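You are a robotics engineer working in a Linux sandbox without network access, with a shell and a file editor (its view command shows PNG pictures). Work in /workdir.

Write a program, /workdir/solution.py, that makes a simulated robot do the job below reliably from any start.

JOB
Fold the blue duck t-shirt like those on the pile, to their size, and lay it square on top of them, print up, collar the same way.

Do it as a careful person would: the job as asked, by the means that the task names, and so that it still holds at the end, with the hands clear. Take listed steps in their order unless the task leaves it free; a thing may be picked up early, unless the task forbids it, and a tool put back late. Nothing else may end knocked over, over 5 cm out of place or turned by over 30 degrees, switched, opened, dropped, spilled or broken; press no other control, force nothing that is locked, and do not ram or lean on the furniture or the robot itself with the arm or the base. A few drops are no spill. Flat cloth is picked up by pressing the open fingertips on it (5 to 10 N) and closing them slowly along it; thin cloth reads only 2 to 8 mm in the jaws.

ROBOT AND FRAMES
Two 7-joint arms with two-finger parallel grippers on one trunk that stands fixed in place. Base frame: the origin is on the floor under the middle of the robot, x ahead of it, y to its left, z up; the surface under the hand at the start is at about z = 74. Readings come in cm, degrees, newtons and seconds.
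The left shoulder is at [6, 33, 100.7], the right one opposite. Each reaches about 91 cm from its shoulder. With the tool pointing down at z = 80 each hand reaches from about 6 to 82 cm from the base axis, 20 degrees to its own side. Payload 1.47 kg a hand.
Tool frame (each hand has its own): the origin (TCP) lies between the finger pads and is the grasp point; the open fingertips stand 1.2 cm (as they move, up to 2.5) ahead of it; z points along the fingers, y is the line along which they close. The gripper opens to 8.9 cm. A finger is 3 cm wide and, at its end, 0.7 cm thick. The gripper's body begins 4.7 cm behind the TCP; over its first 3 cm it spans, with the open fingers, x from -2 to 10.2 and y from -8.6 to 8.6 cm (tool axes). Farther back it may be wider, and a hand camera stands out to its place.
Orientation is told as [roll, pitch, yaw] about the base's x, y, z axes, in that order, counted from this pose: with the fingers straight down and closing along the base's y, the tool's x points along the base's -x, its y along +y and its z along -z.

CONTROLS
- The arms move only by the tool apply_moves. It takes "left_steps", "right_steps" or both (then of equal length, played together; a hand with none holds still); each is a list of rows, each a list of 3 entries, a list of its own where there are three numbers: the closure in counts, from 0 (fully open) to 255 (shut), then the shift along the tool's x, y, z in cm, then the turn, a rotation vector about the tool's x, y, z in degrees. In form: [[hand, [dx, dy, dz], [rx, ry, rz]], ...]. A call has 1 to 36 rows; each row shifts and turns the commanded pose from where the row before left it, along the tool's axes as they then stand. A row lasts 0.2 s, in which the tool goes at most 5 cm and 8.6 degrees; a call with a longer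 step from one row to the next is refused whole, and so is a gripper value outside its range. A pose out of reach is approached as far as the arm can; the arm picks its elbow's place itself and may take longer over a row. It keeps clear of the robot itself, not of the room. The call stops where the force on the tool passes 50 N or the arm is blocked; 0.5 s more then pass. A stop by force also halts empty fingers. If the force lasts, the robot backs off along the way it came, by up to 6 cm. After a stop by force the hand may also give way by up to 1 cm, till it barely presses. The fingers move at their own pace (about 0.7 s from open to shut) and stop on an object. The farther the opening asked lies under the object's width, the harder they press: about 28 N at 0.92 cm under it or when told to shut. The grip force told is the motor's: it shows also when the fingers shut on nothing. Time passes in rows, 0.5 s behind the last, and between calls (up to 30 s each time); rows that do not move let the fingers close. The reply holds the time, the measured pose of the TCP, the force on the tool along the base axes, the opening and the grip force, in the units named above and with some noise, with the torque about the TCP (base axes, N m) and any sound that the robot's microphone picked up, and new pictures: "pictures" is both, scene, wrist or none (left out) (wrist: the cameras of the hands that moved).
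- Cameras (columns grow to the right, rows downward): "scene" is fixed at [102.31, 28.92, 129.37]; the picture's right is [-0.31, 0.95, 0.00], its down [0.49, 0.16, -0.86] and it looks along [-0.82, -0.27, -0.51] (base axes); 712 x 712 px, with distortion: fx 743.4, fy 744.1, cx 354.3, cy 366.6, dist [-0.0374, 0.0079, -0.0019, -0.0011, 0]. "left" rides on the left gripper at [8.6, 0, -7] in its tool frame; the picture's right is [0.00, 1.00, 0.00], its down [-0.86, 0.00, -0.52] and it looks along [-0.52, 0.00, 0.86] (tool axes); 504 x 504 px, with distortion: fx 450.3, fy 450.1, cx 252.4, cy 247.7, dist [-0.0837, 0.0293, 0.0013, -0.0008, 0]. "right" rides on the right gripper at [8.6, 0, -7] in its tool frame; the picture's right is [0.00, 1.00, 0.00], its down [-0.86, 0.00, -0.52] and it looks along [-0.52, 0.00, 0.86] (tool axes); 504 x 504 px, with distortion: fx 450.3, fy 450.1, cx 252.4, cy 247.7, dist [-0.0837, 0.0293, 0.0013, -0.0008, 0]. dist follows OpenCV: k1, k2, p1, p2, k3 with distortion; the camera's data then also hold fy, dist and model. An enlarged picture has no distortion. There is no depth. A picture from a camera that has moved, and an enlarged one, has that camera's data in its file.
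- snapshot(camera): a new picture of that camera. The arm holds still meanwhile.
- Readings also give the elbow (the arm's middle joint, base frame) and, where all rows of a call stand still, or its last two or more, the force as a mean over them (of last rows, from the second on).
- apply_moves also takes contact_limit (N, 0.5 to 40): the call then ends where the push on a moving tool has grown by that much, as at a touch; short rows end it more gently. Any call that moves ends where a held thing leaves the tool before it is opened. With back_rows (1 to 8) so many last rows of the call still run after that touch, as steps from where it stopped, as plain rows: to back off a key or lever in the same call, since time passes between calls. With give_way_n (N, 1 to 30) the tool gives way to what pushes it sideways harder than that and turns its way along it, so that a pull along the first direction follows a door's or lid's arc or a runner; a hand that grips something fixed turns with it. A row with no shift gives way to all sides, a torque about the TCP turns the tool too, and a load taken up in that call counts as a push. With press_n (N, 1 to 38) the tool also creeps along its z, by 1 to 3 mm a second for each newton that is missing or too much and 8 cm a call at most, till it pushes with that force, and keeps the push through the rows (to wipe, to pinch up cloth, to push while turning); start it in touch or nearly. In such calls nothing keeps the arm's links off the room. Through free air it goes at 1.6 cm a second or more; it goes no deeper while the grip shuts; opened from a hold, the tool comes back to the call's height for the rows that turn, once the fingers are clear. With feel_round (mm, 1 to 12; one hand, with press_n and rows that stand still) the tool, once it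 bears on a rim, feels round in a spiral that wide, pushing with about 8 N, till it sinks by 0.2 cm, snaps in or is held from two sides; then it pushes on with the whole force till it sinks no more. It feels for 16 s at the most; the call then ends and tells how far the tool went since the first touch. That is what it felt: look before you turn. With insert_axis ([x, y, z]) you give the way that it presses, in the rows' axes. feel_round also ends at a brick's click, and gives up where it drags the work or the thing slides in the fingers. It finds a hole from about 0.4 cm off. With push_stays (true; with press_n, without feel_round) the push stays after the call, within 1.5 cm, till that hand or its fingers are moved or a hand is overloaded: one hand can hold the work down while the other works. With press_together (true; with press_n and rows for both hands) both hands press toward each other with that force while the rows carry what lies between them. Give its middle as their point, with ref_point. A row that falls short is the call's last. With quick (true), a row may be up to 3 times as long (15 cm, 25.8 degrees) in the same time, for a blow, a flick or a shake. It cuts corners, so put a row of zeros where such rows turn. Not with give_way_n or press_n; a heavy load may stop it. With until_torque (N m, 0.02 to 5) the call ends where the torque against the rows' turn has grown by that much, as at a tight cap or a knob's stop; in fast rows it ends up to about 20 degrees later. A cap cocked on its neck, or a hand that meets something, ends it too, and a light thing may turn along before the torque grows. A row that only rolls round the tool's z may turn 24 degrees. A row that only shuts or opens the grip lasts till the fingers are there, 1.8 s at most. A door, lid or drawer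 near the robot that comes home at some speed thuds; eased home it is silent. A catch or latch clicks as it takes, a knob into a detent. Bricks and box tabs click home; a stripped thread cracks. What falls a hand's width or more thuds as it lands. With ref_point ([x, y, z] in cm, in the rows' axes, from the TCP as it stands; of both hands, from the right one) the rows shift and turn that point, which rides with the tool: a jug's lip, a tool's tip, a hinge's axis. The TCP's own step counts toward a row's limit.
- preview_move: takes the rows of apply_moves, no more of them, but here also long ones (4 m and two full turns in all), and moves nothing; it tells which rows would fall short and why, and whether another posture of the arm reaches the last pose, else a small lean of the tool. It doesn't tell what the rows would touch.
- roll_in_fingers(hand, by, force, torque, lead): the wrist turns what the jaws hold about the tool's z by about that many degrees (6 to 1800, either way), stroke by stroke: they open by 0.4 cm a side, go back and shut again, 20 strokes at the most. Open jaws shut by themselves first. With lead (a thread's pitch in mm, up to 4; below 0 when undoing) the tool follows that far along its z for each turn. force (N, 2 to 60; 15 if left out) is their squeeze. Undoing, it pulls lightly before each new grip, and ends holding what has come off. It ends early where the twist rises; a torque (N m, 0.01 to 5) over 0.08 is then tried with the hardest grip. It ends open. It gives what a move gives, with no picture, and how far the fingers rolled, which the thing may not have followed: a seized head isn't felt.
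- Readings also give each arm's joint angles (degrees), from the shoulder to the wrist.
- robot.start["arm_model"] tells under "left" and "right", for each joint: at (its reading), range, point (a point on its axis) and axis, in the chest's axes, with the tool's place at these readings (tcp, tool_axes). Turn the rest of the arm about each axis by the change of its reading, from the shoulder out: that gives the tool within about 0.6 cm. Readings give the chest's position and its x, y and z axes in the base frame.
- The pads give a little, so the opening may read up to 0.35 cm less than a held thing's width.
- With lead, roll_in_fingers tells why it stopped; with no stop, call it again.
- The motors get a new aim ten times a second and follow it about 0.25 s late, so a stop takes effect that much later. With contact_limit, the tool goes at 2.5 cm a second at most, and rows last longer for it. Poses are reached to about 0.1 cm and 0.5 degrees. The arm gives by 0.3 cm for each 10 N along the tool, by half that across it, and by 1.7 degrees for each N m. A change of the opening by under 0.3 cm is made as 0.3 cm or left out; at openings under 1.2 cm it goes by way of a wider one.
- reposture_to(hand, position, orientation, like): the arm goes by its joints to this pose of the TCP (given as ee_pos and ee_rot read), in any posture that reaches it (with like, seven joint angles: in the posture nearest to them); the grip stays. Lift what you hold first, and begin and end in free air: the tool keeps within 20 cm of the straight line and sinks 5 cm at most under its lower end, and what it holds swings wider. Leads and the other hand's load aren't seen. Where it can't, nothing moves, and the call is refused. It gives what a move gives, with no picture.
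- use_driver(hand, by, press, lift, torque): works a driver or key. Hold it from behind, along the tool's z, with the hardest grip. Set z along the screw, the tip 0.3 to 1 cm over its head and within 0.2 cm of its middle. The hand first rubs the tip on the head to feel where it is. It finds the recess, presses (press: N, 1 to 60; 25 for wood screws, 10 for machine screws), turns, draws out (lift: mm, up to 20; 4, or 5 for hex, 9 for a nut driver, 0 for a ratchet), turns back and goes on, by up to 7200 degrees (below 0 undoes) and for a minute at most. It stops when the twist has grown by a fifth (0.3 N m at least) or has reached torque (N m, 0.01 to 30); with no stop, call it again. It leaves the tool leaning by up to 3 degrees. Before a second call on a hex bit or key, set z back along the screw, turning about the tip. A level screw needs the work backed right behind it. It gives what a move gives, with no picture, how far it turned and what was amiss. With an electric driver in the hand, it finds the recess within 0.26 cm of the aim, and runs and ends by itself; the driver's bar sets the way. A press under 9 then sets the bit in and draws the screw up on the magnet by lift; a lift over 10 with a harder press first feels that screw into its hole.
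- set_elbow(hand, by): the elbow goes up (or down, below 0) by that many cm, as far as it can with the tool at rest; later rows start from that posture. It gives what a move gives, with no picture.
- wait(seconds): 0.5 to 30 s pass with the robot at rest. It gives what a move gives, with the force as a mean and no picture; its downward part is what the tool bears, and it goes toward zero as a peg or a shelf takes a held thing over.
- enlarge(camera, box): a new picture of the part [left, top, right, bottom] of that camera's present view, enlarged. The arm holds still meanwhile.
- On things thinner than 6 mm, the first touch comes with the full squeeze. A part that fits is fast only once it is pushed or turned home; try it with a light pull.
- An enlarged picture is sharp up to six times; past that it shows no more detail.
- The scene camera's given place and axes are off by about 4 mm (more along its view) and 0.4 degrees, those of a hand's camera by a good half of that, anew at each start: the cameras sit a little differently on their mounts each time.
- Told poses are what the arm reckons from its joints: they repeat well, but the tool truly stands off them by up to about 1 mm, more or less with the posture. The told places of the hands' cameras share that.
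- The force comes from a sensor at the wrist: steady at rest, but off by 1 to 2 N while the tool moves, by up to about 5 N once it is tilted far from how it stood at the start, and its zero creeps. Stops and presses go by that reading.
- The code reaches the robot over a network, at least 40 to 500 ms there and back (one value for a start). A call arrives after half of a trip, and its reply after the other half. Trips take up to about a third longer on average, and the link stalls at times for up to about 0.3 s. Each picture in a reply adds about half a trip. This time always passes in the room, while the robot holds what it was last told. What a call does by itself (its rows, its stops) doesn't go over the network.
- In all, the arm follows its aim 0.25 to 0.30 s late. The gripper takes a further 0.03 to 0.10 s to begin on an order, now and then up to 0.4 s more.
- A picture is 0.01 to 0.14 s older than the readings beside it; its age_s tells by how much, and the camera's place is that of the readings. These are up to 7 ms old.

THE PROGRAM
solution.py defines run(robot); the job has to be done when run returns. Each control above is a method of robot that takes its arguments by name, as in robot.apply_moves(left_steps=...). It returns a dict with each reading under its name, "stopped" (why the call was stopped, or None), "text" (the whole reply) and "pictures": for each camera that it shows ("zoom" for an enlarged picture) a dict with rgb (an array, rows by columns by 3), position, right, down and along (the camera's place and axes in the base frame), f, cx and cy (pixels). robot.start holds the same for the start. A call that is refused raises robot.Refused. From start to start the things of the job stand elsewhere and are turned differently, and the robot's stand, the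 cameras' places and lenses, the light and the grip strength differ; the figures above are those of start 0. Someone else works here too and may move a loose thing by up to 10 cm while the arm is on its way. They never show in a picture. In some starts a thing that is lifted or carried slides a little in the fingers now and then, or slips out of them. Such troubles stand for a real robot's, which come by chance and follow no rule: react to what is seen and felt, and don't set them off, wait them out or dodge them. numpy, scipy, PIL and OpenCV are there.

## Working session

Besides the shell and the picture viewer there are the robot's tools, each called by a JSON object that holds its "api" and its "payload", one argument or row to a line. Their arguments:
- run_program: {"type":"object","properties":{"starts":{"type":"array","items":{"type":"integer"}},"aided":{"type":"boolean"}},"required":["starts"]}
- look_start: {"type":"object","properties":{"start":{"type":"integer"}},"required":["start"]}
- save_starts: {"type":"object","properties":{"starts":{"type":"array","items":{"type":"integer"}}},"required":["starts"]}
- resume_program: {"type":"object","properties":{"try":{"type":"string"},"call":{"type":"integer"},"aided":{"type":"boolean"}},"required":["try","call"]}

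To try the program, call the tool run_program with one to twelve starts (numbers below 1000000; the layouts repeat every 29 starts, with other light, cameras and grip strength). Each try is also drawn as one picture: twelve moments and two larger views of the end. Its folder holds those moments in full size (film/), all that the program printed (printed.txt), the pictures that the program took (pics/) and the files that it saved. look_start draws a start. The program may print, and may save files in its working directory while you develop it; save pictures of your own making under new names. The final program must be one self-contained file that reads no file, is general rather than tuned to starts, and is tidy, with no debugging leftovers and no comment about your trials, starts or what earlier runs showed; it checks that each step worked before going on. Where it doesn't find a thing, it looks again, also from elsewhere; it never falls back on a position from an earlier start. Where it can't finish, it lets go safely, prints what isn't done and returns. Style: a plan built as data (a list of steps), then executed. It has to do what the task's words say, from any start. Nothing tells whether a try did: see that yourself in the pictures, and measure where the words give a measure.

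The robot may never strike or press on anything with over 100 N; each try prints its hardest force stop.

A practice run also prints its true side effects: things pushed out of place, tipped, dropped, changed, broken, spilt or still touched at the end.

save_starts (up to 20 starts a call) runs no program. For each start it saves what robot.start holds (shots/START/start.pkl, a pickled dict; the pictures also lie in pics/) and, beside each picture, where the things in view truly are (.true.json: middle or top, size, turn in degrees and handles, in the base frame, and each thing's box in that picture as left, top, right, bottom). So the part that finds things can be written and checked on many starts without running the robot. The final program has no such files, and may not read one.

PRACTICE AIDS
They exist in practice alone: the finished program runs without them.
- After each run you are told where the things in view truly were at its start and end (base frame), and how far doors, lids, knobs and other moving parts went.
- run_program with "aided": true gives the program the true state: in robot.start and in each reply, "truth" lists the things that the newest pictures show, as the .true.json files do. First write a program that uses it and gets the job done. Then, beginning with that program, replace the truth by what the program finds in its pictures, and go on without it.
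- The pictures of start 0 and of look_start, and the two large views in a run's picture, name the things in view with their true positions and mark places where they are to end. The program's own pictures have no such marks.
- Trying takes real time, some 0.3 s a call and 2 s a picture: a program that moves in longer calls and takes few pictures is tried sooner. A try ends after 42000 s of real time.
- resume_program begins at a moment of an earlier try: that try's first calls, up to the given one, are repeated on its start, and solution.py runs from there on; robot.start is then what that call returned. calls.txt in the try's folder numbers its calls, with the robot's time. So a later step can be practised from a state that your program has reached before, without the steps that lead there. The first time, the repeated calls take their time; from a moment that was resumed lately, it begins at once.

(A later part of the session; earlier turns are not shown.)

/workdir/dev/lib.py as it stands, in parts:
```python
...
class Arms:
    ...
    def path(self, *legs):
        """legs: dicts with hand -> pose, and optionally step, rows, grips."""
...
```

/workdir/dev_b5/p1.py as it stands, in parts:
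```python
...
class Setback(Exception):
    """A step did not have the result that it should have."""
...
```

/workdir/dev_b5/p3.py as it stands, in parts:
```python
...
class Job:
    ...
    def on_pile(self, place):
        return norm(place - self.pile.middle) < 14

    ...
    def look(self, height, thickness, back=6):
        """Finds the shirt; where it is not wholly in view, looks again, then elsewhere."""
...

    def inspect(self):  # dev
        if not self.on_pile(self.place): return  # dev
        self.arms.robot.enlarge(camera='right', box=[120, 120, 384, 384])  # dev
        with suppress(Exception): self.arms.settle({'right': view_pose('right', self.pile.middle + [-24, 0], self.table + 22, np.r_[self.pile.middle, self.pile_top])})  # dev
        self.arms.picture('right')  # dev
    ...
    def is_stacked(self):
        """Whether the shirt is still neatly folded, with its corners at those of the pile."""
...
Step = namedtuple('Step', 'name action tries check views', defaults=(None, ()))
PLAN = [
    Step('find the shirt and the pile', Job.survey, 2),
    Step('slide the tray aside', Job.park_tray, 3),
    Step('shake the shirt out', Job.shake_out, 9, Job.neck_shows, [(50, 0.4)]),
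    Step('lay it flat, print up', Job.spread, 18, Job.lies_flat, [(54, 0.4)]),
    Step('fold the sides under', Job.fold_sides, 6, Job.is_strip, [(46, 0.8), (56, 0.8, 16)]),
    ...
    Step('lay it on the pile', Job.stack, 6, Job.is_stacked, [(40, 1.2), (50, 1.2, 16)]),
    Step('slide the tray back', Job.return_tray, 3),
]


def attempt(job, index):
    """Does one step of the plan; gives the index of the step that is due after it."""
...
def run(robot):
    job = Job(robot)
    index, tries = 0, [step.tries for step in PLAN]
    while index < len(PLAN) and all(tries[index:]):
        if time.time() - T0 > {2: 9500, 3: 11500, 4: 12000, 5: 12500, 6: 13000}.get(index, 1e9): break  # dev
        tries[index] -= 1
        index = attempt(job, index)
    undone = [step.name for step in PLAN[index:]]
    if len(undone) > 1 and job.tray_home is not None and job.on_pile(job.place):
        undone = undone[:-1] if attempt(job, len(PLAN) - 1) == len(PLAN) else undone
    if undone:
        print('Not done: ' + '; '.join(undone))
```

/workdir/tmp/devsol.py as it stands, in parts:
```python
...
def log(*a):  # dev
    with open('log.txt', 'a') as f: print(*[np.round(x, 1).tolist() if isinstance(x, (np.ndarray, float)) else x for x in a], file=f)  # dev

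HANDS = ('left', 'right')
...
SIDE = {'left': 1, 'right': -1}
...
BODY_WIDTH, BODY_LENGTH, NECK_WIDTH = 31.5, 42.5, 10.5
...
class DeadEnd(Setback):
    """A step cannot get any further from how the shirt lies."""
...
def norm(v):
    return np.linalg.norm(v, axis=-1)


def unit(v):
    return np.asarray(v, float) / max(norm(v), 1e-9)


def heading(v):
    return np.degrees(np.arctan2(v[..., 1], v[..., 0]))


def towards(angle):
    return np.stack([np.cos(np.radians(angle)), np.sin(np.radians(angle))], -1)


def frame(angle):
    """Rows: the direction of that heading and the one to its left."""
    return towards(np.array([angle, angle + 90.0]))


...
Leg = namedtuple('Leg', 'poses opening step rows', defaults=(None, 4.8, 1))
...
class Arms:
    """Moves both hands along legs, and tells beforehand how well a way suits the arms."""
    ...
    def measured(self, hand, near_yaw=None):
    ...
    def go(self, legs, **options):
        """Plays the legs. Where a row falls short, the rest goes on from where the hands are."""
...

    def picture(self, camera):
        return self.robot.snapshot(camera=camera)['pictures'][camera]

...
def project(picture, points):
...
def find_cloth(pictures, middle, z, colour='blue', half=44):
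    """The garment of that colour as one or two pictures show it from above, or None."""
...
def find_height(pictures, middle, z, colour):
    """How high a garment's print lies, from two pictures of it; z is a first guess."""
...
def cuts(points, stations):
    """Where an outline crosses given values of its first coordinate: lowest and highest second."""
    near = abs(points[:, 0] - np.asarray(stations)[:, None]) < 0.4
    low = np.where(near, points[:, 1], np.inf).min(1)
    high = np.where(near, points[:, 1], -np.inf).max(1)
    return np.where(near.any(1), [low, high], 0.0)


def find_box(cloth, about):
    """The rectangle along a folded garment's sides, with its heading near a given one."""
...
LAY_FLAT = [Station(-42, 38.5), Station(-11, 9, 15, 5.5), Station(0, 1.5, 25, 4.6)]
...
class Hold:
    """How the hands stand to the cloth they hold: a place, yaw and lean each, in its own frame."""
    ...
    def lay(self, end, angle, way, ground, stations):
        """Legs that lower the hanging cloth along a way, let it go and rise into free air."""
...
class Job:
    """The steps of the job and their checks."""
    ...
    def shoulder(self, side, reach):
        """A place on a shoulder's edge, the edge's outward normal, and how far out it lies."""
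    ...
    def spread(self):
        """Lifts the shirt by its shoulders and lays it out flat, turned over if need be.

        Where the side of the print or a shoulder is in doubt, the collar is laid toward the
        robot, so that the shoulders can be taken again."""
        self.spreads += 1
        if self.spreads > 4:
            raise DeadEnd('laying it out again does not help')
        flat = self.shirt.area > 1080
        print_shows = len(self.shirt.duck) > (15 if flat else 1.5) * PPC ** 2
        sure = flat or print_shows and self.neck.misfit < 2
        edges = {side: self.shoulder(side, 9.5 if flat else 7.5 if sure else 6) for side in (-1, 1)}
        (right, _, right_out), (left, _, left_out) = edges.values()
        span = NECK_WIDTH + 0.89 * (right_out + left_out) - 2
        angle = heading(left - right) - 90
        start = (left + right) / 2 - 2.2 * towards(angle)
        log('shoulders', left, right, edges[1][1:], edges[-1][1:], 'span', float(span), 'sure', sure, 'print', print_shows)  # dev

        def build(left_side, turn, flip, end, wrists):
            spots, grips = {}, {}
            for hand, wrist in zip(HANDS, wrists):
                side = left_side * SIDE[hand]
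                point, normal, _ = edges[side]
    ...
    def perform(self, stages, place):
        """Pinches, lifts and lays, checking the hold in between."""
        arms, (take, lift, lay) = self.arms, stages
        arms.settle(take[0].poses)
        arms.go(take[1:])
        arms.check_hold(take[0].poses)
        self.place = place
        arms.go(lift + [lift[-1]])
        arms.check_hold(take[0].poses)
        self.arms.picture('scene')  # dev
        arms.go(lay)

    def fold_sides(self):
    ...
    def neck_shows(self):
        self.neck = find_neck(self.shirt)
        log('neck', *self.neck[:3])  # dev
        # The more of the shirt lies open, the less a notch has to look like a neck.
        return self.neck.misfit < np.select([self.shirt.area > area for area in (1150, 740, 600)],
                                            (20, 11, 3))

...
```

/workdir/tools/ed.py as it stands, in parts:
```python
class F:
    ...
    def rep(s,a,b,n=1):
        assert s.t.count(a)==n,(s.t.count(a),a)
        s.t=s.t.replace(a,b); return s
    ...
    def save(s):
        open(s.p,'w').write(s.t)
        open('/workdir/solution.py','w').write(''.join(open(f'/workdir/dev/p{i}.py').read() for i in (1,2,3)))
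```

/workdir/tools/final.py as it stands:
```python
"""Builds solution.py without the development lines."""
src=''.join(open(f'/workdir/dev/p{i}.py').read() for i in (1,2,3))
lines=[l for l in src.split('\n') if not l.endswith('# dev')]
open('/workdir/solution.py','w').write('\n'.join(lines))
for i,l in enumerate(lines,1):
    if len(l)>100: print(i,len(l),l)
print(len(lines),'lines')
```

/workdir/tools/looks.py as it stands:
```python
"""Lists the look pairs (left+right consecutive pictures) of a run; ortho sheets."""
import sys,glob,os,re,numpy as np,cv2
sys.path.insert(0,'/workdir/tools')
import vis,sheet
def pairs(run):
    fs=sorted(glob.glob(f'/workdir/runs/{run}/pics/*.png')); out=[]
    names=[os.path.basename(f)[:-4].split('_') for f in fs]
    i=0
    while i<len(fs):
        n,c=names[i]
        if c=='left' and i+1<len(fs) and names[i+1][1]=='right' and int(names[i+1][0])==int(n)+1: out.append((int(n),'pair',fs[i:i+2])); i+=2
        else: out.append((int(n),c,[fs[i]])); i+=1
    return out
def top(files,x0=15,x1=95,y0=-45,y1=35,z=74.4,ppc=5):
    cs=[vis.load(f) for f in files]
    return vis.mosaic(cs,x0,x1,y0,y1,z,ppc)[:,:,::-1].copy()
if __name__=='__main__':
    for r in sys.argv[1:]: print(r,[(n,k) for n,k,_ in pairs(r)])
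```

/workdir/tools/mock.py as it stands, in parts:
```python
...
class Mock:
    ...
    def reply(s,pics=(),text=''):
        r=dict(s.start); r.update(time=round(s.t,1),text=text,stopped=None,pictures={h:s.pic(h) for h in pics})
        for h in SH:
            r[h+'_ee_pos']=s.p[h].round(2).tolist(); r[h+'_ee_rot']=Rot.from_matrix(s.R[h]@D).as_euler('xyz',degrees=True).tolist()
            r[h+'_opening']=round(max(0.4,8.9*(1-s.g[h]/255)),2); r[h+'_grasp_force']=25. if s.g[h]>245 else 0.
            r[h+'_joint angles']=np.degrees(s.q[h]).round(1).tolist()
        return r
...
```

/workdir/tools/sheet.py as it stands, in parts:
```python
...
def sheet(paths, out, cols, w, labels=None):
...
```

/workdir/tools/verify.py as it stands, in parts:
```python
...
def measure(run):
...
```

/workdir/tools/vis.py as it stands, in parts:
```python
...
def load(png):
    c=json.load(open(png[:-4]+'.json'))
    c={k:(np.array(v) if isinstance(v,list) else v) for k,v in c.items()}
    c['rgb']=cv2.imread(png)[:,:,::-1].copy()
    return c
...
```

View /workdir/tmp/la.png

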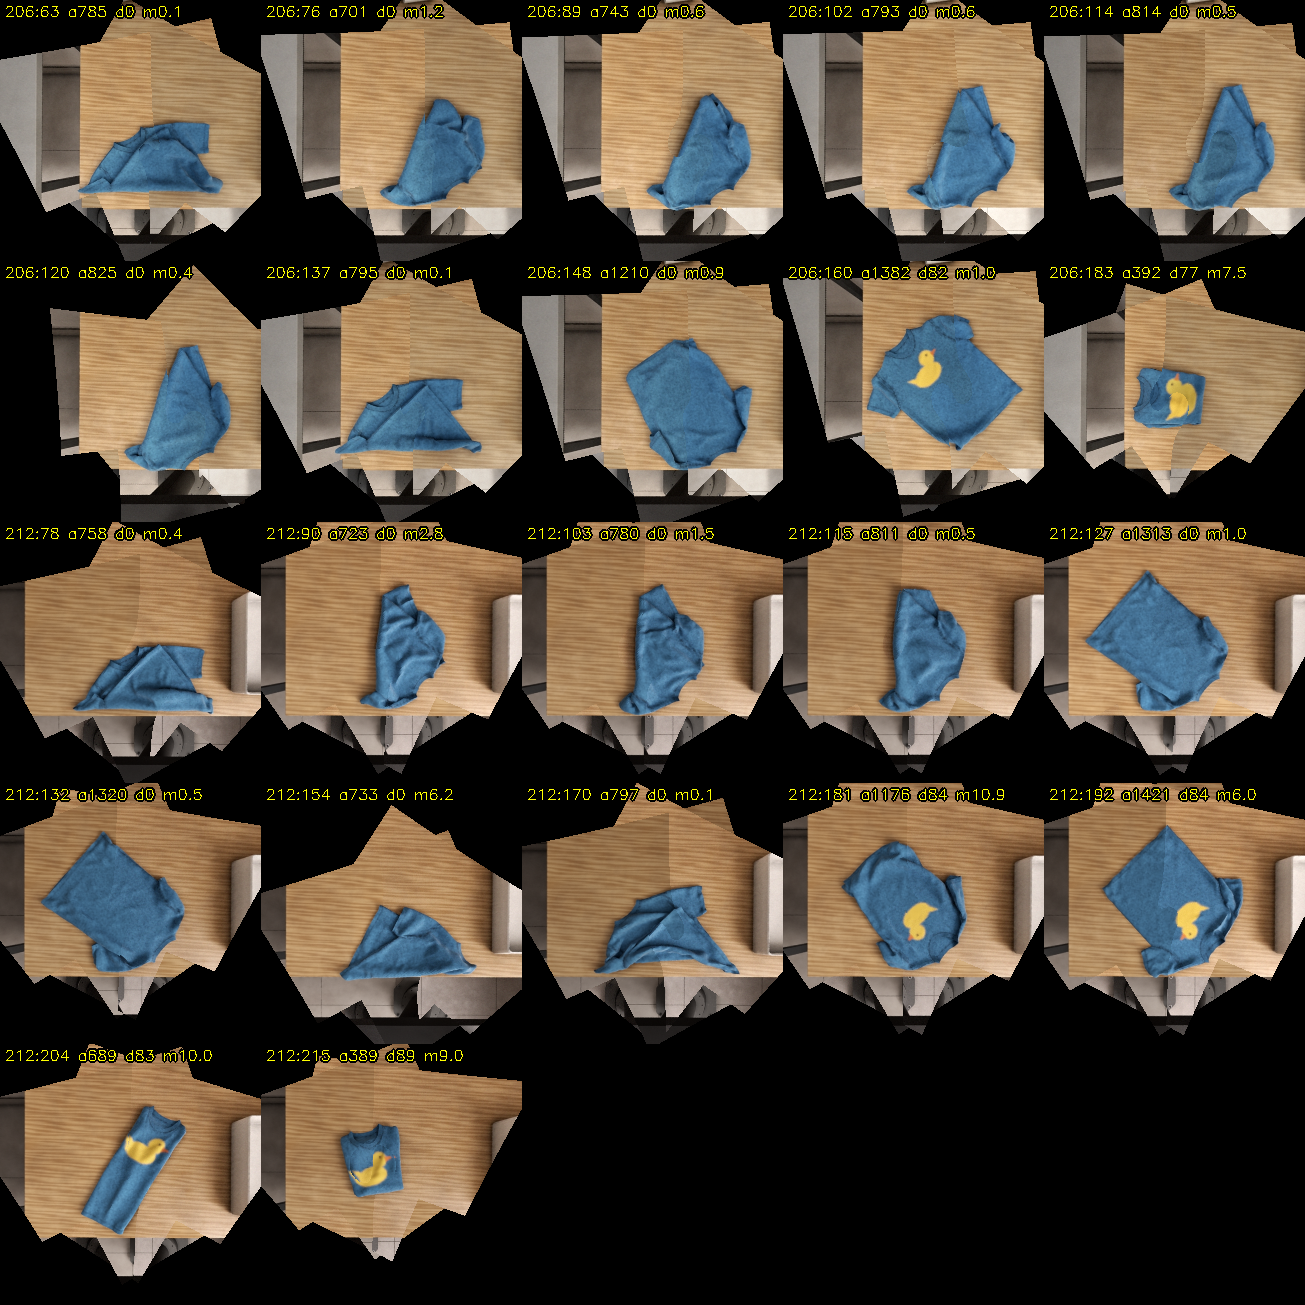

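View /workdir/tmp/lb.png

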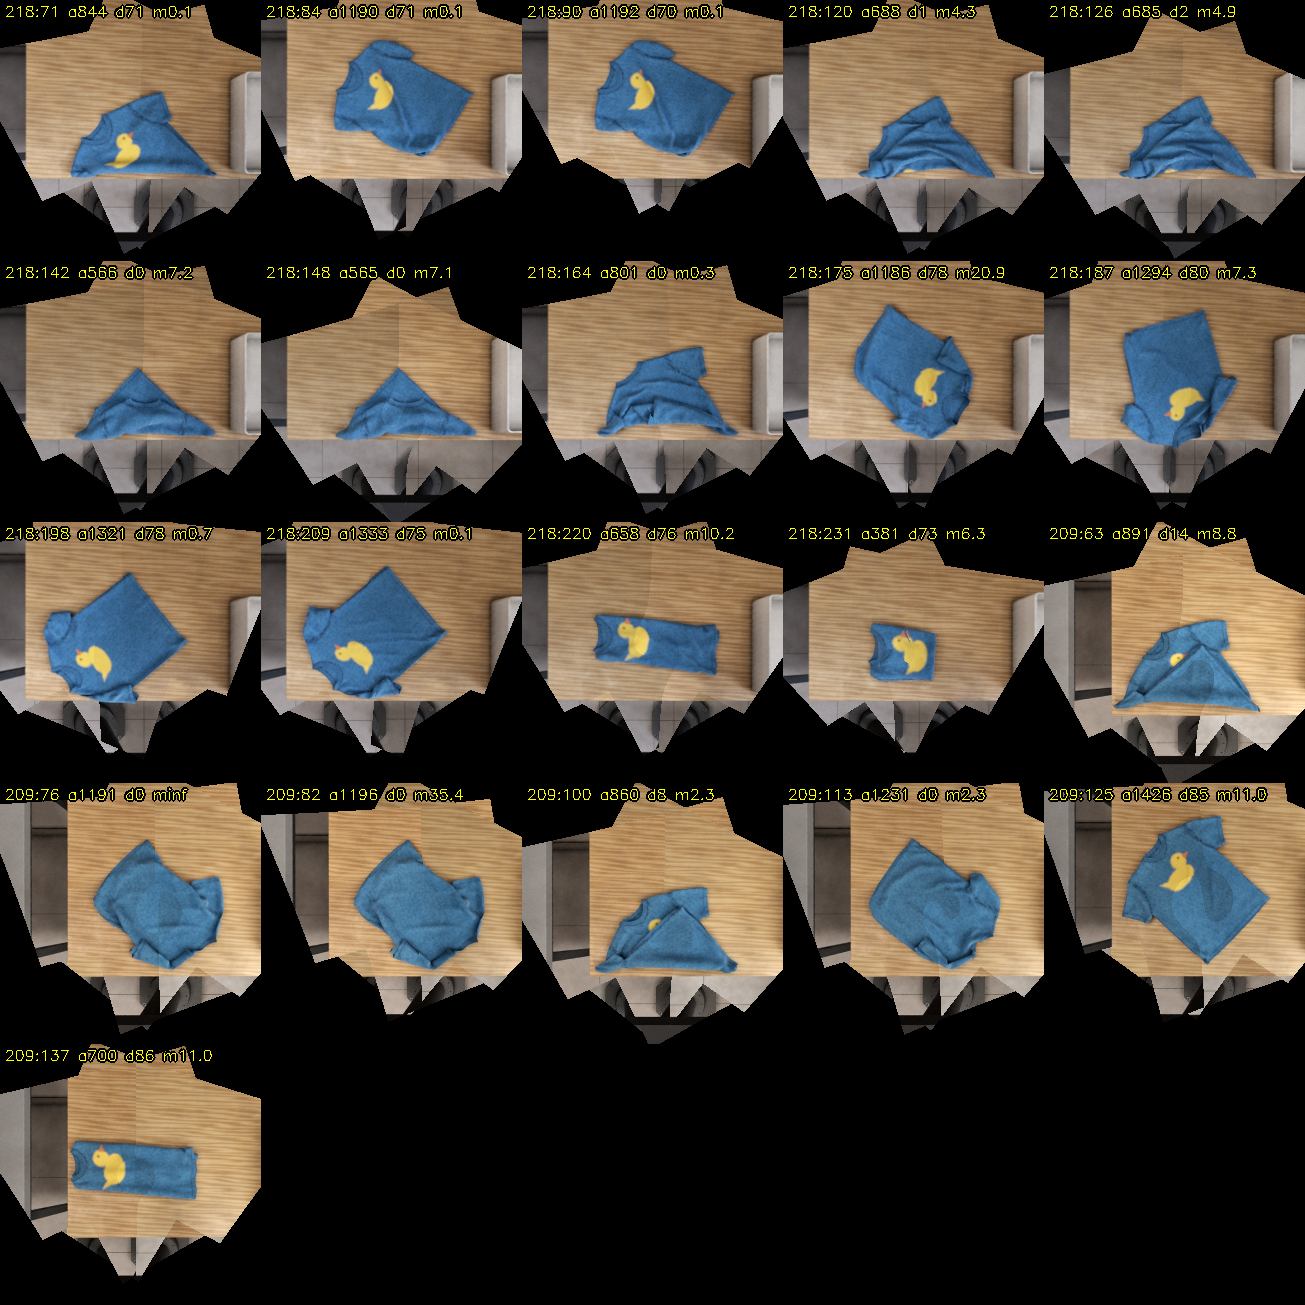

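```bash
cd /workdir && cat > tools/widths.py <<'E'
import sys; sys.path[:0]=['/workdir/tools','/workdir']
import looks,sheet,vis,numpy as np,cv2,solution as S,verify,io,contextlib
def prof(c,about,st):
    b=S.find_box(c,about); p=(c.outline-b.middle)@S.frame(b.heading).T
    lo,hi=S.cuts(p,b.length/2-np.array(st)); r=cv2.minAreaRect(np.float32(c.outline))[1]
    return b,'L%.1f w %s full %.1fx%.1f'%(b.length,' '.join('%.1f'%v for v in hi-lo),max(r),min(r))
ims=[];labs=[]
for r in sys.argv[2:]:
    P=[(n,f) for n,k,f in looks.pairs(r) if k=='pair' and n>45]; C=[]
    for n,f in P:
        pics=[vis.load(x) for x in f]; c=S.find_cloth(pics,np.array([55.,0]),75)
        if c and c.area>300: C.append((n,f,pics,c))
    with contextlib.redirect_stdout(io.StringIO()): f,pile,z,g=verify.measure(r)
    for kind,lo,hi,zz,st in (('strip',600,760,74.8,(4,7,12,21,30,39)),('packet',300,460,75.2,(4,7,12,18))):
        L=[c for c in C if lo<c[3].area<hi and len(c[3].duck)>58*64]
        if not L or (kind=='strip' and L[-1][0]<C[-1][0]-14): continue
        n,ff,pics,c=L[-1]; c=S.find_cloth(pics,c.middle,zz); h=S.find_height(pics,c.middle,zz,'blue')
        about=S.heading(c.duck.mean(0)-c.middle)+(0 if kind=='strip' else 180)
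        print(r[9:],kind.ljust(6),prof(c,about,st)[1],'duck z %.1f'%h)
    c=S.find_cloth([vis.load(f)],pile.middle,z+1.65); print(r[9:],'onpile',prof(c,pile.heading,(4,7,12,18))[1])
    c=S.find_cloth([vis.load(g)],pile.middle,z,'green'); print(r[9:],'green ',prof(c,pile.heading,(4,7,12,18))[1],'z %.1f'%z); print()
E
python tools/widths.py x $(ls runs | grep ^023_)
```

```text
203 strip  L42.6 w 15.5 15.4 15.8 15.7 15.8 17.7 full 43.0x18.0 duck z 76.1
203 packet L21.9 w 18.4 18.1 16.7 16.0 full 22.0x18.5 duck z 77.0
203 onpile L20.8 w 18.2 17.7 16.4 15.2 full 20.9x18.3
203 green  L21.0 w 17.7 17.6 17.3 16.6 full 21.2x17.8 z 77.8

204 strip  L43.3 w 15.5 15.5 16.4 15.7 15.6 16.1 full 43.7x17.3 duck z 75.4
204 packet L22.1 w 19.4 18.8 17.4 16.1 full 22.3x19.5 duck z 76.4
204 onpile L21.5 w 18.3 17.9 14.7 15.6 full 21.8x18.3
204 green  L21.4 w 18.1 17.9 17.5 16.9 full 21.5x18.2 z 77.8

205 strip  L43.4 w 14.9 14.7 15.9 15.3 16.3 16.7 full 44.0x17.0 duck z 75.8
205 packet L22.6 w 19.4 19.0 17.6 15.9 full 22.7x19.3 duck z 76.7
205 onpile L22.0 w 17.3 17.4 16.7 15.8 full 22.1x17.6
205 green  L21.4 w 18.0 17.9 17.5 17.0 full 21.6x18.1 z 77.8

206 packet L22.0 w 19.2 19.5 18.4 16.8 full 22.2x19.9 duck z 77.7
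206 onpile L21.8 w 17.7 17.7 17.0 16.5 full 22.4x17.8
206 green  L21.5 w 17.9 17.8 17.4 16.9 full 21.7x17.9 z 77.7

209 strip  L43.0 w 16.0 16.0 16.0 16.5 16.6 17.3 full 43.6x17.5 duck z 75.1
209 onpile L22.1 w 19.4 19.1 18.0 17.0 full 22.1x19.5
209 green  L21.4 w 17.9 17.7 17.5 16.9 full 21.6x17.9 z 77.7

211 strip  L42.8 w 16.2 16.2 15.6 15.4 15.7 15.4 full 43.6x16.3 duck z 75.6
211 packet L22.1 w 19.6 19.0 17.3 16.2 full 22.5x19.7 duck z 76.8
211 onpile L22.0 w 20.0 19.4 17.7 16.2 full 22.3x20.0
211 green  L21.1 w 17.7 17.5 17.2 16.6 full 21.2x17.8 z 77.9

212 strip  L43.5 w 16.0 15.7 15.9 16.0 16.1 15.7 full 44.5x16.5 duck z 75.2
212 packet L22.6 w 18.9 18.5 17.7 16.4 full 22.7x19.0 duck z 76.3
212 onpile L22.4 w 18.8 18.5 17.8 16.3 full 22.7x18.8
212 green  L21.3 w 18.1 17.9 17.5 16.9 full 21.5x18.3 z 77.9

213 strip  L42.7 w 15.7 15.6 15.1 15.2 15.8 17.1 full 43.4x17.2 duck z 76.1
213 packet L21.3 w 17.7 18.3 14.4 15.6 full 21.4x18.3 duck z 77.1
213 onpile L22.2 w 16.9 16.9 16.0 15.4 full 22.5x17.0
213 green  L21.4 w 18.0 17.8 17.5 16.9 full 21.6x18.0 z 77.8

215 strip  L43.1 w 14.6 15.0 16.4 15.9 15.7 15.8 full 44.5x16.9 duck z 76.5
215 packet L22.5 w 19.0 18.8 17.6 16.5 full 22.6x19.1 duck z 77.5
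215 onpile L22.2 w 18.4 17.8 16.5 16.0 full 22.5x18.4
215 green  L21.4 w 18.1 17.9 17.4 16.9 full 21.5x18.1 z 77.7

218 strip  L42.6 w 15.6 15.7 15.5 15.7 15.6 16.3 full 43.1x17.0 duck z 75.0
218 packet L21.9 w 19.1 18.7 17.7 16.3 full 22.1x19.2 duck z 76.4
218 onpile L21.6 w 18.0 17.9 17.0 15.8 full 22.0x18.1
218 green  L21.2 w 17.8 17.8 17.3 16.9 full 21.4x17.9 z 77.7

220 strip  L43.0 w 15.3 15.1 13.4 15.8 15.6 16.0 full 44.1x16.5 duck z 76.5
220 packet L22.0 w 18.8 18.5 17.3 16.4 full 22.5x18.8 duck z 77.0
220 onpile L21.1 w 17.3 17.5 17.4 15.9 full 21.5x17.6
220 green  L21.1 w 17.6 17.7 17.3 16.6 full 21.3x17.8 z 77.7

231 strip  L42.6 w 15.1 15.4 15.6 15.9 16.3 16.5 full 43.1x16.6 duck z 74.8
231 packet L22.3 w 17.2 17.8 17.6 16.8 full 22.4x17.9 duck z 76.8
231 onpile L22.0 w 18.1 18.6 17.4 16.5 full 22.4x18.6
231 green  L21.1 w 17.9 17.6 17.2 16.8 full 21.2x18.0 z 77.9
```

```bash
cd /workdir && cat > tmp/hz.py <<'E'
import sys; sys.path[:0]=['/workdir/tools','/workdir']
import looks,sheet,vis,numpy as np,cv2,solution as S,verify,io,contextlib
ims=[];labs=[]
for r in sys.argv[2:]:
    A=looks.pairs(r); P=[(n,f) for n,k,f in A if k=='pair' and n>45][-4:-1]; o=[]
    for n,f in P:
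        pics=[vis.load(x) for x in f]; c=S.find_cloth(pics,np.array([55.,0]),75)
        try: o.append('%4.0f:%.1f'%(c.area,S.find_height(pics,c.middle,75,'blue')))
        except Exception: o.append('?')
    with contextlib.redirect_stdout(io.StringIO()): f,pile,z,g=verify.measure(r)
    later=[x for n,k,ff in A for x in ff if x>f and 'right' in x][0]
    c=vis.load(later); u,v=S.project(c,np.r_[pile.middle,80.]); 
    try: h=S.find_height([vis.load(f),c],pile.middle,80,'blue')-z
    except Exception: h=np.nan
    print(r[9:],*o,'on pile %.1f'%h,int(u),int(v))
    im=cv2.copyMakeBorder(cv2.imread(later),150,150,150,150,0); u,v=int(np.clip(u,0,503))+150,int(np.clip(v,0,503))+150
    ims.append(im[v-120:v+120,u-120:u+120]); labs.append(r[9:])
sheet.sheet(ims,sys.argv[1],4,300,labs)
E
python tmp/hz.py tmp/hz.png $(ls runs | grep ^023_) 2>/dev/null
```

```text
203 1304:74.9  662:76.1  360:76.9 on pile 0.1 475 208
204 1275:73.8  666:75.4  365:76.4 on pile 0.9 467 173
205 1329:74.9  659:75.8  375:76.7 on pile 3.1 447 127
206 1191:nan 1361:76.2  384:77.7 on pile -6.9 493 99
209 1212:nan 1404:73.5  687:75.1 on pile -1.0 473 138
211 1236:74.3  649:75.6  379:76.7 on pile 2.2 447 133
212 1399:73.5  677:75.2  381:76.3 on pile 1.0 475 198
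213 1246:74.5  654:76.1  347:77.1 on pile -2.5 480 140
215 1375:75.7  655:76.5  384:77.5 on pile 3.0 456 146
218 1312:73.7  646:75.0  374:76.5 on pile 2.2 459 165
220 1370:74.5  649:76.5  369:77.0 on pile -1.4 479 227
231  660:74.8  369:76.8 ? on pile -3.0 477 211
```

View /workdir/tmp/hz.png

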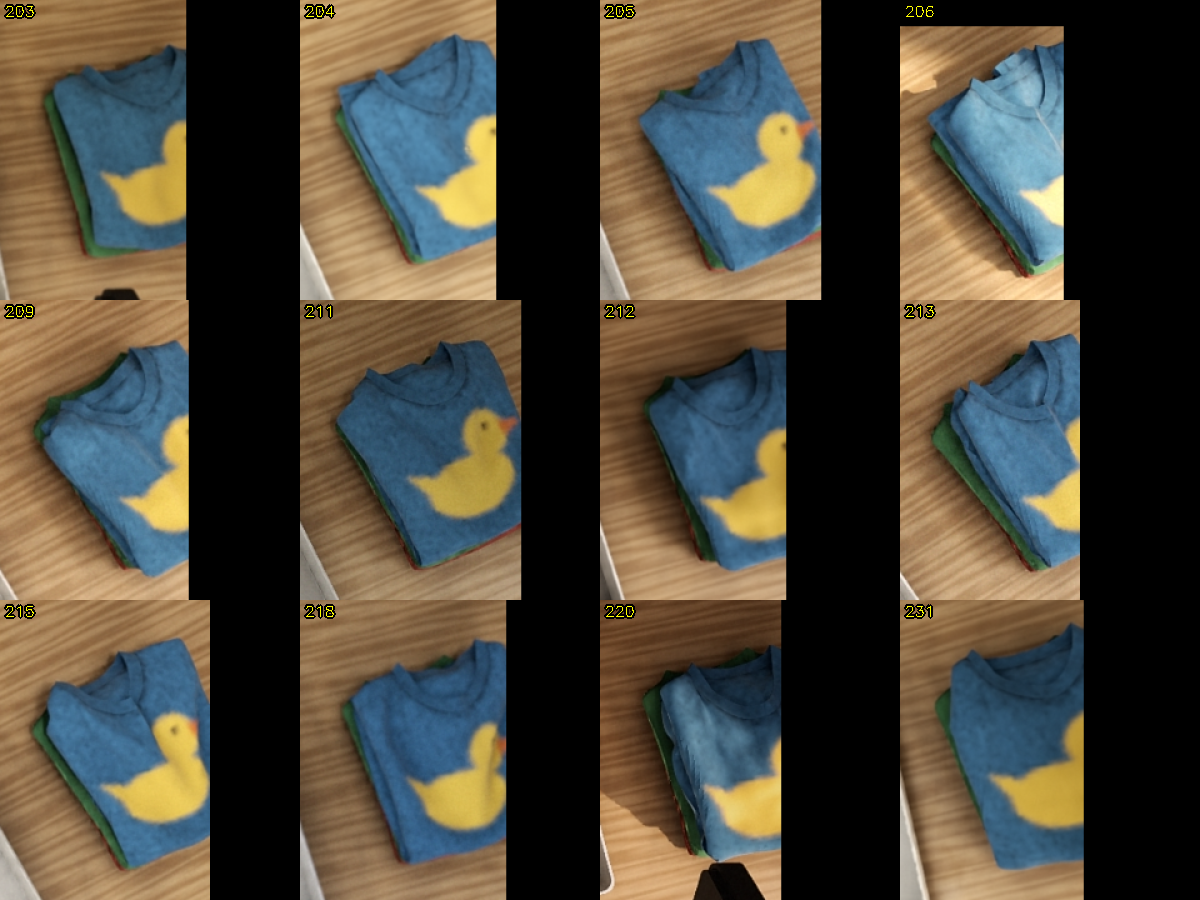

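```bash
cd /workdir && cat > tmp/e_t.py <<'E'
import sys; sys.path.insert(0,'/workdir/tools')
from ed import F
F('p1.py').rep("""    def picture(self, camera):
""","""    def slackened(self, legs):
        \"\"\"The legs with the hands nearer together, if they pull hard on the cloth between them.\"\"\"
        across = unit(self.aim['right'][:2] - self.aim['left'][:2])
        left, right = (self.reply[hand + '_wrist_force'][:2] @ across for hand in HANDS)
        pull = min(left, -right)
        log('pull', float(left), float(-right))  # dev
        if pull < 12:
            return legs
        give = np.r_[across * min(pull / 15, 2.5), 0, 0, 0, 0]
        return [leg._replace(poses={hand: pose + SIDE[hand] * give
                                    for hand, pose in leg.poses.items()})
                for leg in [Leg(dict(self.aim))] + legs]

    def picture(self, camera):
""").save()
f=F('p3.py')
f.rep("""        arms.go(lay)
""","""        arms.go(arms.slackened(lay))
""")
f.rep("""        self.spreads += 1
        if self.spreads > 4:
            raise DeadEnd('laying it out again does not help')
        flat = self.shirt.area > 1080
""","""        self.spreads += 1
        flat = self.shirt.area > 1080
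        if self.spreads > (6 if flat else 4):
            raise DeadEnd('laying it out again does not help')
""")
f.rep("""        span = NECK_WIDTH + 0.89 * (right_out + left_out) - 2
""","""        span = min(NECK_WIDTH + 0.89 * (right_out + left_out) - 2, norm(left - right) + 2)
""")
f.save()
E
python tmp/e_t.py; cat dev/p1.py dev/p2.py dev/p3.py > tmp/devsol.py
cat > tmp/sp.py <<'E'
import sys; sys.path[:0]=['/workdir/tools','/workdir','/workdir/tmp']
import looks,vis,numpy as np,solution as S
S.log=lambda *a:0
for r in sys.argv[1:]:
    for n,k,f in looks.pairs(r):
        if k!='pair' or n<45: continue
        c=S.find_cloth([vis.load(x) for x in f],np.array([55.,0]),74.4)
        if not c or c.area<700: continue
        j=S.Job.__new__(S.Job); j.shirt=c
        if not j.neck_shows(): continue
        flat=c.area>1080; ps=len(c.duck)>(15 if flat else 1.5)*64; sure=flat or ps and j.neck.misfit<2
        e=[j.shoulder(s,9.5 if flat else 7.5 if sure else 6) for s in (-1,1)]
        span=10.5+.89*(e[0][2]+e[1][2])-2; d=S.norm(e[0][0]-e[1][0]); p=S.norm(np.subtract(*[a-2.6*S.towards(b) for a,b,_ in e]))
        print(f'{r[9:]}:{n} area {c.area:.0f} misfit {j.neck.misfit:.1f} span {span:.1f} edge {d:.1f} pinch {p:.1f} span-pinch {span-p:.1f}', '<<' if span>d+2 else '')
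E
python tmp/sp.py $(ls runs | grep ^023_)
```

```text
203:87 area 903 misfit 0.1 span 21.9 edge 24.0 pinch 21.8 span-pinch 0.0 
203:100 area 1328 misfit 0.3 span 25.4 edge 27.6 pinch 25.8 span-pinch -0.4 
204:95 area 951 misfit 0.2 span 21.9 edge 24.2 pinch 22.0 span-pinch -0.2 
204:108 area 1298 misfit 0.1 span 25.4 edge 27.4 pinch 24.5 span-pinch 0.9 
205:94 area 906 misfit 0.1 span 21.9 edge 23.9 pinch 21.5 span-pinch 0.4 
205:107 area 1354 misfit 0.6 span 25.4 edge 27.2 pinch 25.0 span-pinch 0.4 
206:63 area 787 misfit 0.0 span 19.2 edge 21.0 pinch 19.1 span-pinch 0.1 
206:76 area 702 misfit 1.1 span 19.2 edge 21.0 pinch 19.3 span-pinch -0.1 
206:89 area 745 misfit 0.8 span 19.2 edge 20.1 pinch 18.4 span-pinch 0.7 
206:102 area 795 misfit 0.7 span 19.2 edge 20.5 pinch 19.1 span-pinch 0.0 
206:114 area 817 misfit 0.5 span 19.2 edge 20.5 pinch 19.0 span-pinch 0.2 
206:120 area 828 misfit 0.4 span 19.2 edge 20.3 pinch 18.7 span-pinch 0.4 
206:137 area 798 misfit 0.2 span 19.2 edge 21.4 pinch 19.2 span-pinch -0.0 
206:148 area 1213 misfit 0.8 span 25.0 edge 25.7 pinch 21.8 span-pinch 3.2 
206:160 area 1387 misfit 1.1 span 23.2 edge 25.1 pinch 24.0 span-pinch -0.9 
209:63 area 893 misfit 8.3 span 19.2 edge 20.9 pinch 19.0 span-pinch 0.1 
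209:100 area 863 misfit 2.2 span 19.2 edge 21.5 pinch 19.3 span-pinch -0.1 
209:113 area 1235 misfit 2.0 span 25.0 edge 26.2 pinch 23.0 span-pinch 2.0 
209:125 area 1432 misfit 11.5 span 25.4 edge 25.3 pinch 24.1 span-pinch 1.3 
211:88 area 922 misfit 0.1 span 21.9 edge 24.0 pinch 21.9 span-pinch -0.0 
211:101 area 1260 misfit 0.1 span 25.4 edge 27.3 pinch 24.3 span-pinch 1.1 
212:78 area 760 misfit 0.5 span 19.2 edge 21.3 pinch 19.6 span-pinch -0.4 
212:90 area 726 misfit 2.6 span 19.2 edge 20.8 pinch 19.2 span-pinch -0.1 
212:103 area 783 misfit 1.5 span 18.3 edge 20.0 pinch 18.2 span-pinch 0.1 
212:115 area 814 misfit 0.5 span 19.2 edge 20.3 pinch 18.8 span-pinch 0.4 
212:127 area 1317 misfit 1.1 span 25.4 edge 27.2 pinch 24.5 span-pinch 0.9 
212:132 area 1325 misfit 0.9 span 25.4 edge 27.2 pinch 24.4 span-pinch 1.0 
212:170 area 800 misfit 0.2 span 19.2 edge 20.7 pinch 18.6 span-pinch 0.6 
212:181 area 1180 misfit 10.9 span 25.4 edge 25.4 pinch 22.1 span-pinch 3.3 
212:192 area 1426 misfit 5.5 span 25.4 edge 25.9 pinch 24.1 span-pinch 1.3 
213:101 area 1029 misfit 7.1 span 19.2 edge 19.5 pinch 17.1 span-pinch 2.1 
213:114 area 1269 misfit 1.1 span 24.1 edge 25.4 pinch 22.3 span-pinch 1.8 
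215:94 area 922 misfit 0.1 span 21.9 edge 24.0 pinch 21.9 span-pinch -0.0 
215:107 area 1401 misfit 0.2 span 25.4 edge 27.5 pinch 24.9 span-pinch 0.5 
218:71 area 846 misfit 0.1 span 21.9 edge 24.1 pinch 21.9 span-pinch -0.0 
218:84 area 1194 misfit 0.2 span 25.4 edge 27.7 pinch 25.4 span-pinch 0.0 
218:90 area 1194 misfit 0.2 span 25.4 edge 27.6 pinch 25.7 span-pinch -0.3 
218:164 area 804 misfit 0.5 span 19.2 edge 20.9 pinch 18.4 span-pinch 0.8 
218:198 area 1325 misfit 0.5 span 25.4 edge 25.4 pinch 23.0 span-pinch 2.4 
218:209 area 1336 misfit 0.1 span 25.4 edge 26.5 pinch 24.1 span-pinch 1.3 
220:88 area 745 misfit 5.6 span 19.2 edge 16.0 pinch 12.3 span-pinch 6.8 <<
220:139 area 863 misfit 0.2 span 19.2 edge 20.9 pinch 18.9 span-pinch 0.3 
220:172 area 753 misfit 5.7 span 17.4 edge 18.1 pinch 16.8 span-pinch 0.6 
220:184 area 1236 misfit 1.3 span 25.0 edge 26.4 pinch 24.0 span-pinch 1.0 
220:195 area 1396 misfit 1.6 span 25.4 edge 27.2 pinch 25.2 span-pinch 0.2 
231:65 area 877 misfit 0.1 span 21.9 edge 24.0 pinch 21.9 span-pinch -0.0 
231:78 area 1298 misfit 0.9 span 23.6 edge 25.7 pinch 23.8 span-pinch -0.1 
```

```bash
cd /workdir && sed -i 's/, norm(left - right) + 2)/, norm(left - right))/' dev/p3.py && cat dev/p1.py dev/p2.py dev/p3.py > solution.py && cp solution.py tmp/devsol.py && cat >> solution.py <<'E'


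def run(robot):
    arms = Arms(robot); arms.opening = dict.fromkeys(HANDS, 0.0)
    for h in HANDS: arms.aim[h] = arms.measured(h, 150 if h == 'left' else -210)
    hold = Hold(left=(np.array([0, 9.6]), 90.0, np.array([0, -16])), right=(np.array([0, -9.6]), -270.0, np.array([0, 16])))
    legs = arms.slackened(hold.lay(np.array([39.2, -8.4]), 60.0, towards(240), 74.0, LAY_FLAT))
    for part in (legs[:3], legs[3:]):
        try:
            arms.go(part, pictures='scene')
        except Setback as e:
            print(e)
        print({h: arms.reply[h + '_wrist_force'] for h in HANDS})
E
```

```text
(no output)
```

{"api": "resume_program", "payload": {
  "try": "023_start220",
  "call": 71
}}

```text
start 220: the program ran to its end; ended at 192 s after 2 calls; force stops 1, the hardest at 59 N; side effects: wr tee is still touched; picture: runs/025_start220/film.png
truly, at the start (base frame, cm): blue duck t-shirt middle [48.9, 12.8, 77.5], its own corners (two of the hem, then the upper outer ends) [[52.9, 11.4, 74.6], [47.1, 10.4, 74.5], [41.9, 6.8, 74.5], [52.1, 17.9, 74.5]], the middle of its top edge [43.0, 12.2, 76.6], 20% lying open; washing tray middle [49.1, 11.7, 77.2], turned -70.0 degrees
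truly, at the end (base frame, cm): blue duck t-shirt middle [38.3, -8.3, 80.2], its own corners (two of the hem, then the upper outer ends) [[57.6, -4.6, 74.2], [38.0, 10.1, 74.9], [23.6, -3.5, 75.7], [46.2, -21.5, 79.7]], the middle of its top edge [31.9, -8.7, 95.1], 47% lying open; washing tray middle [48.9, -42.9, 77.2], turned -90.0 degrees
{'left': [30.3, -15.5, -1.0], 'right': [-29.3, 18.0, 10.3]}
a move was stopped: stopped in row 10 (right hand): the force on the tool passed its limit at 59 N (the readings are from after the stop); the commanded pose is now the measured one
{'left': [15.8, -15.0, -0.5], 'right': [-16.6, 17.9, 3.4]}
```

```bash
cd /workdir && python tools/final.py; cut -c1-330 runs/025_start220/log.txt; grep -h "t=191.6\|t=188.9" runs/024_start220/log.txt | cut -c1-400
```

```text
1361 lines
pull 29.7 30.0
   t=188.1 real=221  L [31.4 -4.7 78.3] Fz-1 o=0.54 j[ 37  22  31 128 -56  52  81] R [45.6 -13.0 77.0] Fz10 o=0.31 j[ -6  17  25 137  52  29   1]
   t=191.3 real=285 stopped in row 10 (right hand): the force on the tool passed its limit at 59 N (the readings are from after the stop); the commanded pose is now the measured one L [28.9 -4.9 96.9] Fz-0 o=3.2 j[ 24 -10  34 127   2  56  30] R [41.5 -20.7 93.8] Fz3 o=3.2 j[-16 -18  30 138  17  60  35]
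     stops so far: 1, the hardest at 59 N
     stopped in row 10 (right hand): the force on the tool passed its limit at 59 N (the readings are from after the stop); the commanded pose is now the measured one
   t=188.9 real=2084 stopped in row 8 (left hand): the force on the tool passed its limit at 52 N (the readings are from after the stop); the commanded pose is now the measured one L [40.1 12.0 94.0] Fz-3 o=0.54 j[ 20 -24  15 151 -11  34  14] R [53.7 4.8 92.4] Fz3 o=0.31 j[ 13  21  22 105  26  43  43]
   t=191.6 real=2144  L [31.4 -4.3 78.2] Fz-1 o=0.61 j[ 28  24  42 128 -62  56  86] R [46.1 -13.1 77.0] Fz15 o=0.31 j[ -6  19  23 135  49  32   2]
```

```bash
cd /workdir && cat dev/p1.py dev/p2.py dev/p3.py > solution.py && cat >> solution.py <<'E'


def run(robot):
    arms = Arms(robot); arms.opening = dict.fromkeys(HANDS, 0.0)
    arms.aim = {'left': np.array([51.3, 33.1, 114.9, 150.0, 13.9, -8.0]), 'right': np.array([67.4, 21.5, 113.8, -210.0, 30.8, 48.1])}
    hold = Hold(left=(np.array([0, 9.6]), 90.0, np.array([0, -16])), right=(np.array([0, -9.6]), -270.0, np.array([0, 16])))
    legs = arms.slackened(hold.lay(np.array([39.2, -8.4]), 60.0, towards(240), 74.0, LAY_FLAT))
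    for part in (legs[:3], legs[3:7], legs[7:]):
        try:
            arms.go(part, pictures='scene')
        except Setback as e:
            print(e)
        print({h: arms.reply[h + '_wrist_force'] for h in HANDS})
E
```

```text
(no output)
```

{"api": "resume_program", "payload": {
  "try": "023_start220",
  "call": 71
}}

```text
start 220: the program ran to its end; ended at 193 s after 3 calls; force stops 0; side effects: none; picture: runs/026_start220/film.png
truly, at the start (base frame, cm): blue duck t-shirt middle [48.9, 12.8, 77.5], its own corners (two of the hem, then the upper outer ends) [[52.9, 11.4, 74.6], [47.1, 10.4, 74.5], [41.9, 6.8, 74.5], [52.1, 17.9, 74.5]], the middle of its top edge [43.0, 12.2, 76.6], 20% lying open; washing tray middle [49.1, 11.7, 77.2], turned -70.0 degrees
truly, at the end (base frame, cm): blue duck t-shirt middle [42.1, 1.3, 75.0], its own corners (two of the hem, then the upper outer ends) [[59.5, 12.5, 74.2], [39.6, 25.1, 74.5], [32.6, 3.0, 75.9], [54.9, -13.9, 74.1]], the middle of its top edge [31.7, -11.1, 75.8], 64% lying open; washing tray middle [48.9, -42.9, 77.2], turned -90.0 degrees
{'left': [12.3, -5.5, 1.1], 'right': [-11.8, 6.1, 0.9]}
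{'left': [-0.2, 0.1, 0.3], 'right': [0.1, -0.1, 0.1]}
{'left': [-0.1, 0.1, 0.2], 'right': [-0.1, 0.1, 0.0]}
```

```bash
cd /workdir && cat > tmp/e_u.py <<'E'
import sys; sys.path.insert(0,'/workdir/tools')
from ed import F
f=F('p1.py')
f.rep("""            short = re.search(r'out of reach.*?row (\\d+)', self.reply['text'])
            if short or self.reply['stopped']:
                done = min(int(short.group(1)), len(part)) if short else 0
                for hand in steps:
                    near = part[done - 1].poses.get(hand, self.aim[hand])[3] if short else None
                    self.aim[hand] = self.measured(hand, near)
                if self.reply['stopped']:
                    if 'contact_limit' in options:
                        return
                    raise Setback('a move was stopped: %s' % self.reply['stopped'])
                shortfalls += 1
                self.opening = openings[done - 1]
""","""            stopped = self.reply['stopped']
            cut = (re.search(r'row (\\d+)', stopped or '')
                   or re.search(r'out of reach.*?row (\\d+)', self.reply['text']))
            if cut or stopped:
                done = min(int(cut.group(1)), len(part)) if cut else 0
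                self.opening = openings[done - 1]
                for hand in steps:
                    near = part[done - 1].poses.get(hand, self.aim[hand])[3] if cut else None
                    self.aim[hand] = self.measured(hand, near)
                if stopped:
                    if 'contact_limit' in options:
                        return
                    raise Setback(stopped)
                shortfalls += 1
""")
f.save()
f=F('p3.py')
f.rep("""    def inspect(self):  # dev
""","""    def look_over_pile(self):
        self.look(40, 1.2)
        if not self.is_stacked():
            raise Setback('the shirt no longer lies neatly on the pile')

    def inspect(self):  # dev
""")
f.rep("""    Step('slide the tray back', Job.return_tray, 3),
]
""","""    Step('slide the tray back', Job.return_tray, 3),
    Step('see that the pile is still neat', Job.look_over_pile, 2),
]
""")
f.rep("""    undone = [step.name for step in PLAN[index:]]
    if len(undone) > 1 and job.tray_home is not None and job.on_pile(job.place):
        undone = undone[:-1] if attempt(job, len(PLAN) - 1) == len(PLAN) else undone
    if undone:
        print('Not done: ' + '; '.join(undone))
""","""    undone = PLAN[index:]
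    # The tray goes back in any case, provided that the shirt is out of its way.
    tidy = [step.action for step in PLAN].index(Job.return_tray)
    if index < tidy and job.tray_home is not None and job.on_pile(job.place):
        if attempt(job, tidy) > tidy:
            undone.remove(PLAN[tidy])
    if undone:
        print('Not done: ' + '; '.join(step.name for step in undone))
""")
f.save()
E
python tmp/e_u.py; python tools/final.py; timeout 280 python tmp/all.py 0 up 2>&1 | grep -v '^$' | tail -8; timeout 280 python tmp/all.py 0 down "(6,2)" -m -2 2>&1 | grep -v '^$' | tail -12
```

```text
1372 lines
lay it flat, print up: the result does not look right
lay it flat, print up: the result does not look right
== F=18 L=32 v0 up mirror=False steps=10 done=True sim=248 cpu=8
== F=23 L=48 v0 up mirror=False steps=10 done=True sim=247 cpu=9
== F=33 L=47 v0 up mirror=False steps=10 done=True sim=248 cpu=11
== F=28 L=17 v0 up mirror=False steps=10 done=True sim=249 cpu=8
== F=38 L=17 v0 up mirror=False steps=10 done=True sim=251 cpu=9
== F=43 L=32 v0 up mirror=False steps=10 done=True sim=249 cpu=8
== F=18 L=32 v0 down mirror=True steps=14 done=True sim=488 cpu=12
  SETBACK (made up)
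== F=23 L=48 v0 down mirror=True steps=14 done=True sim=487 cpu=11
  SETBACK (made up)
== F=33 L=47 v0 down mirror=True steps=14 done=True sim=488 cpu=11
  SETBACK (made up)
== F=28 L=17 v0 down mirror=True steps=14 done=True sim=491 cpu=9
  SETBACK (made up)
== F=38 L=17 v0 down mirror=True steps=14 done=True sim=494 cpu=8
  SETBACK (made up)
== F=43 L=32 v0 down mirror=True steps=14 done=True sim=489 cpu=10
  SETBACK (made up)
```

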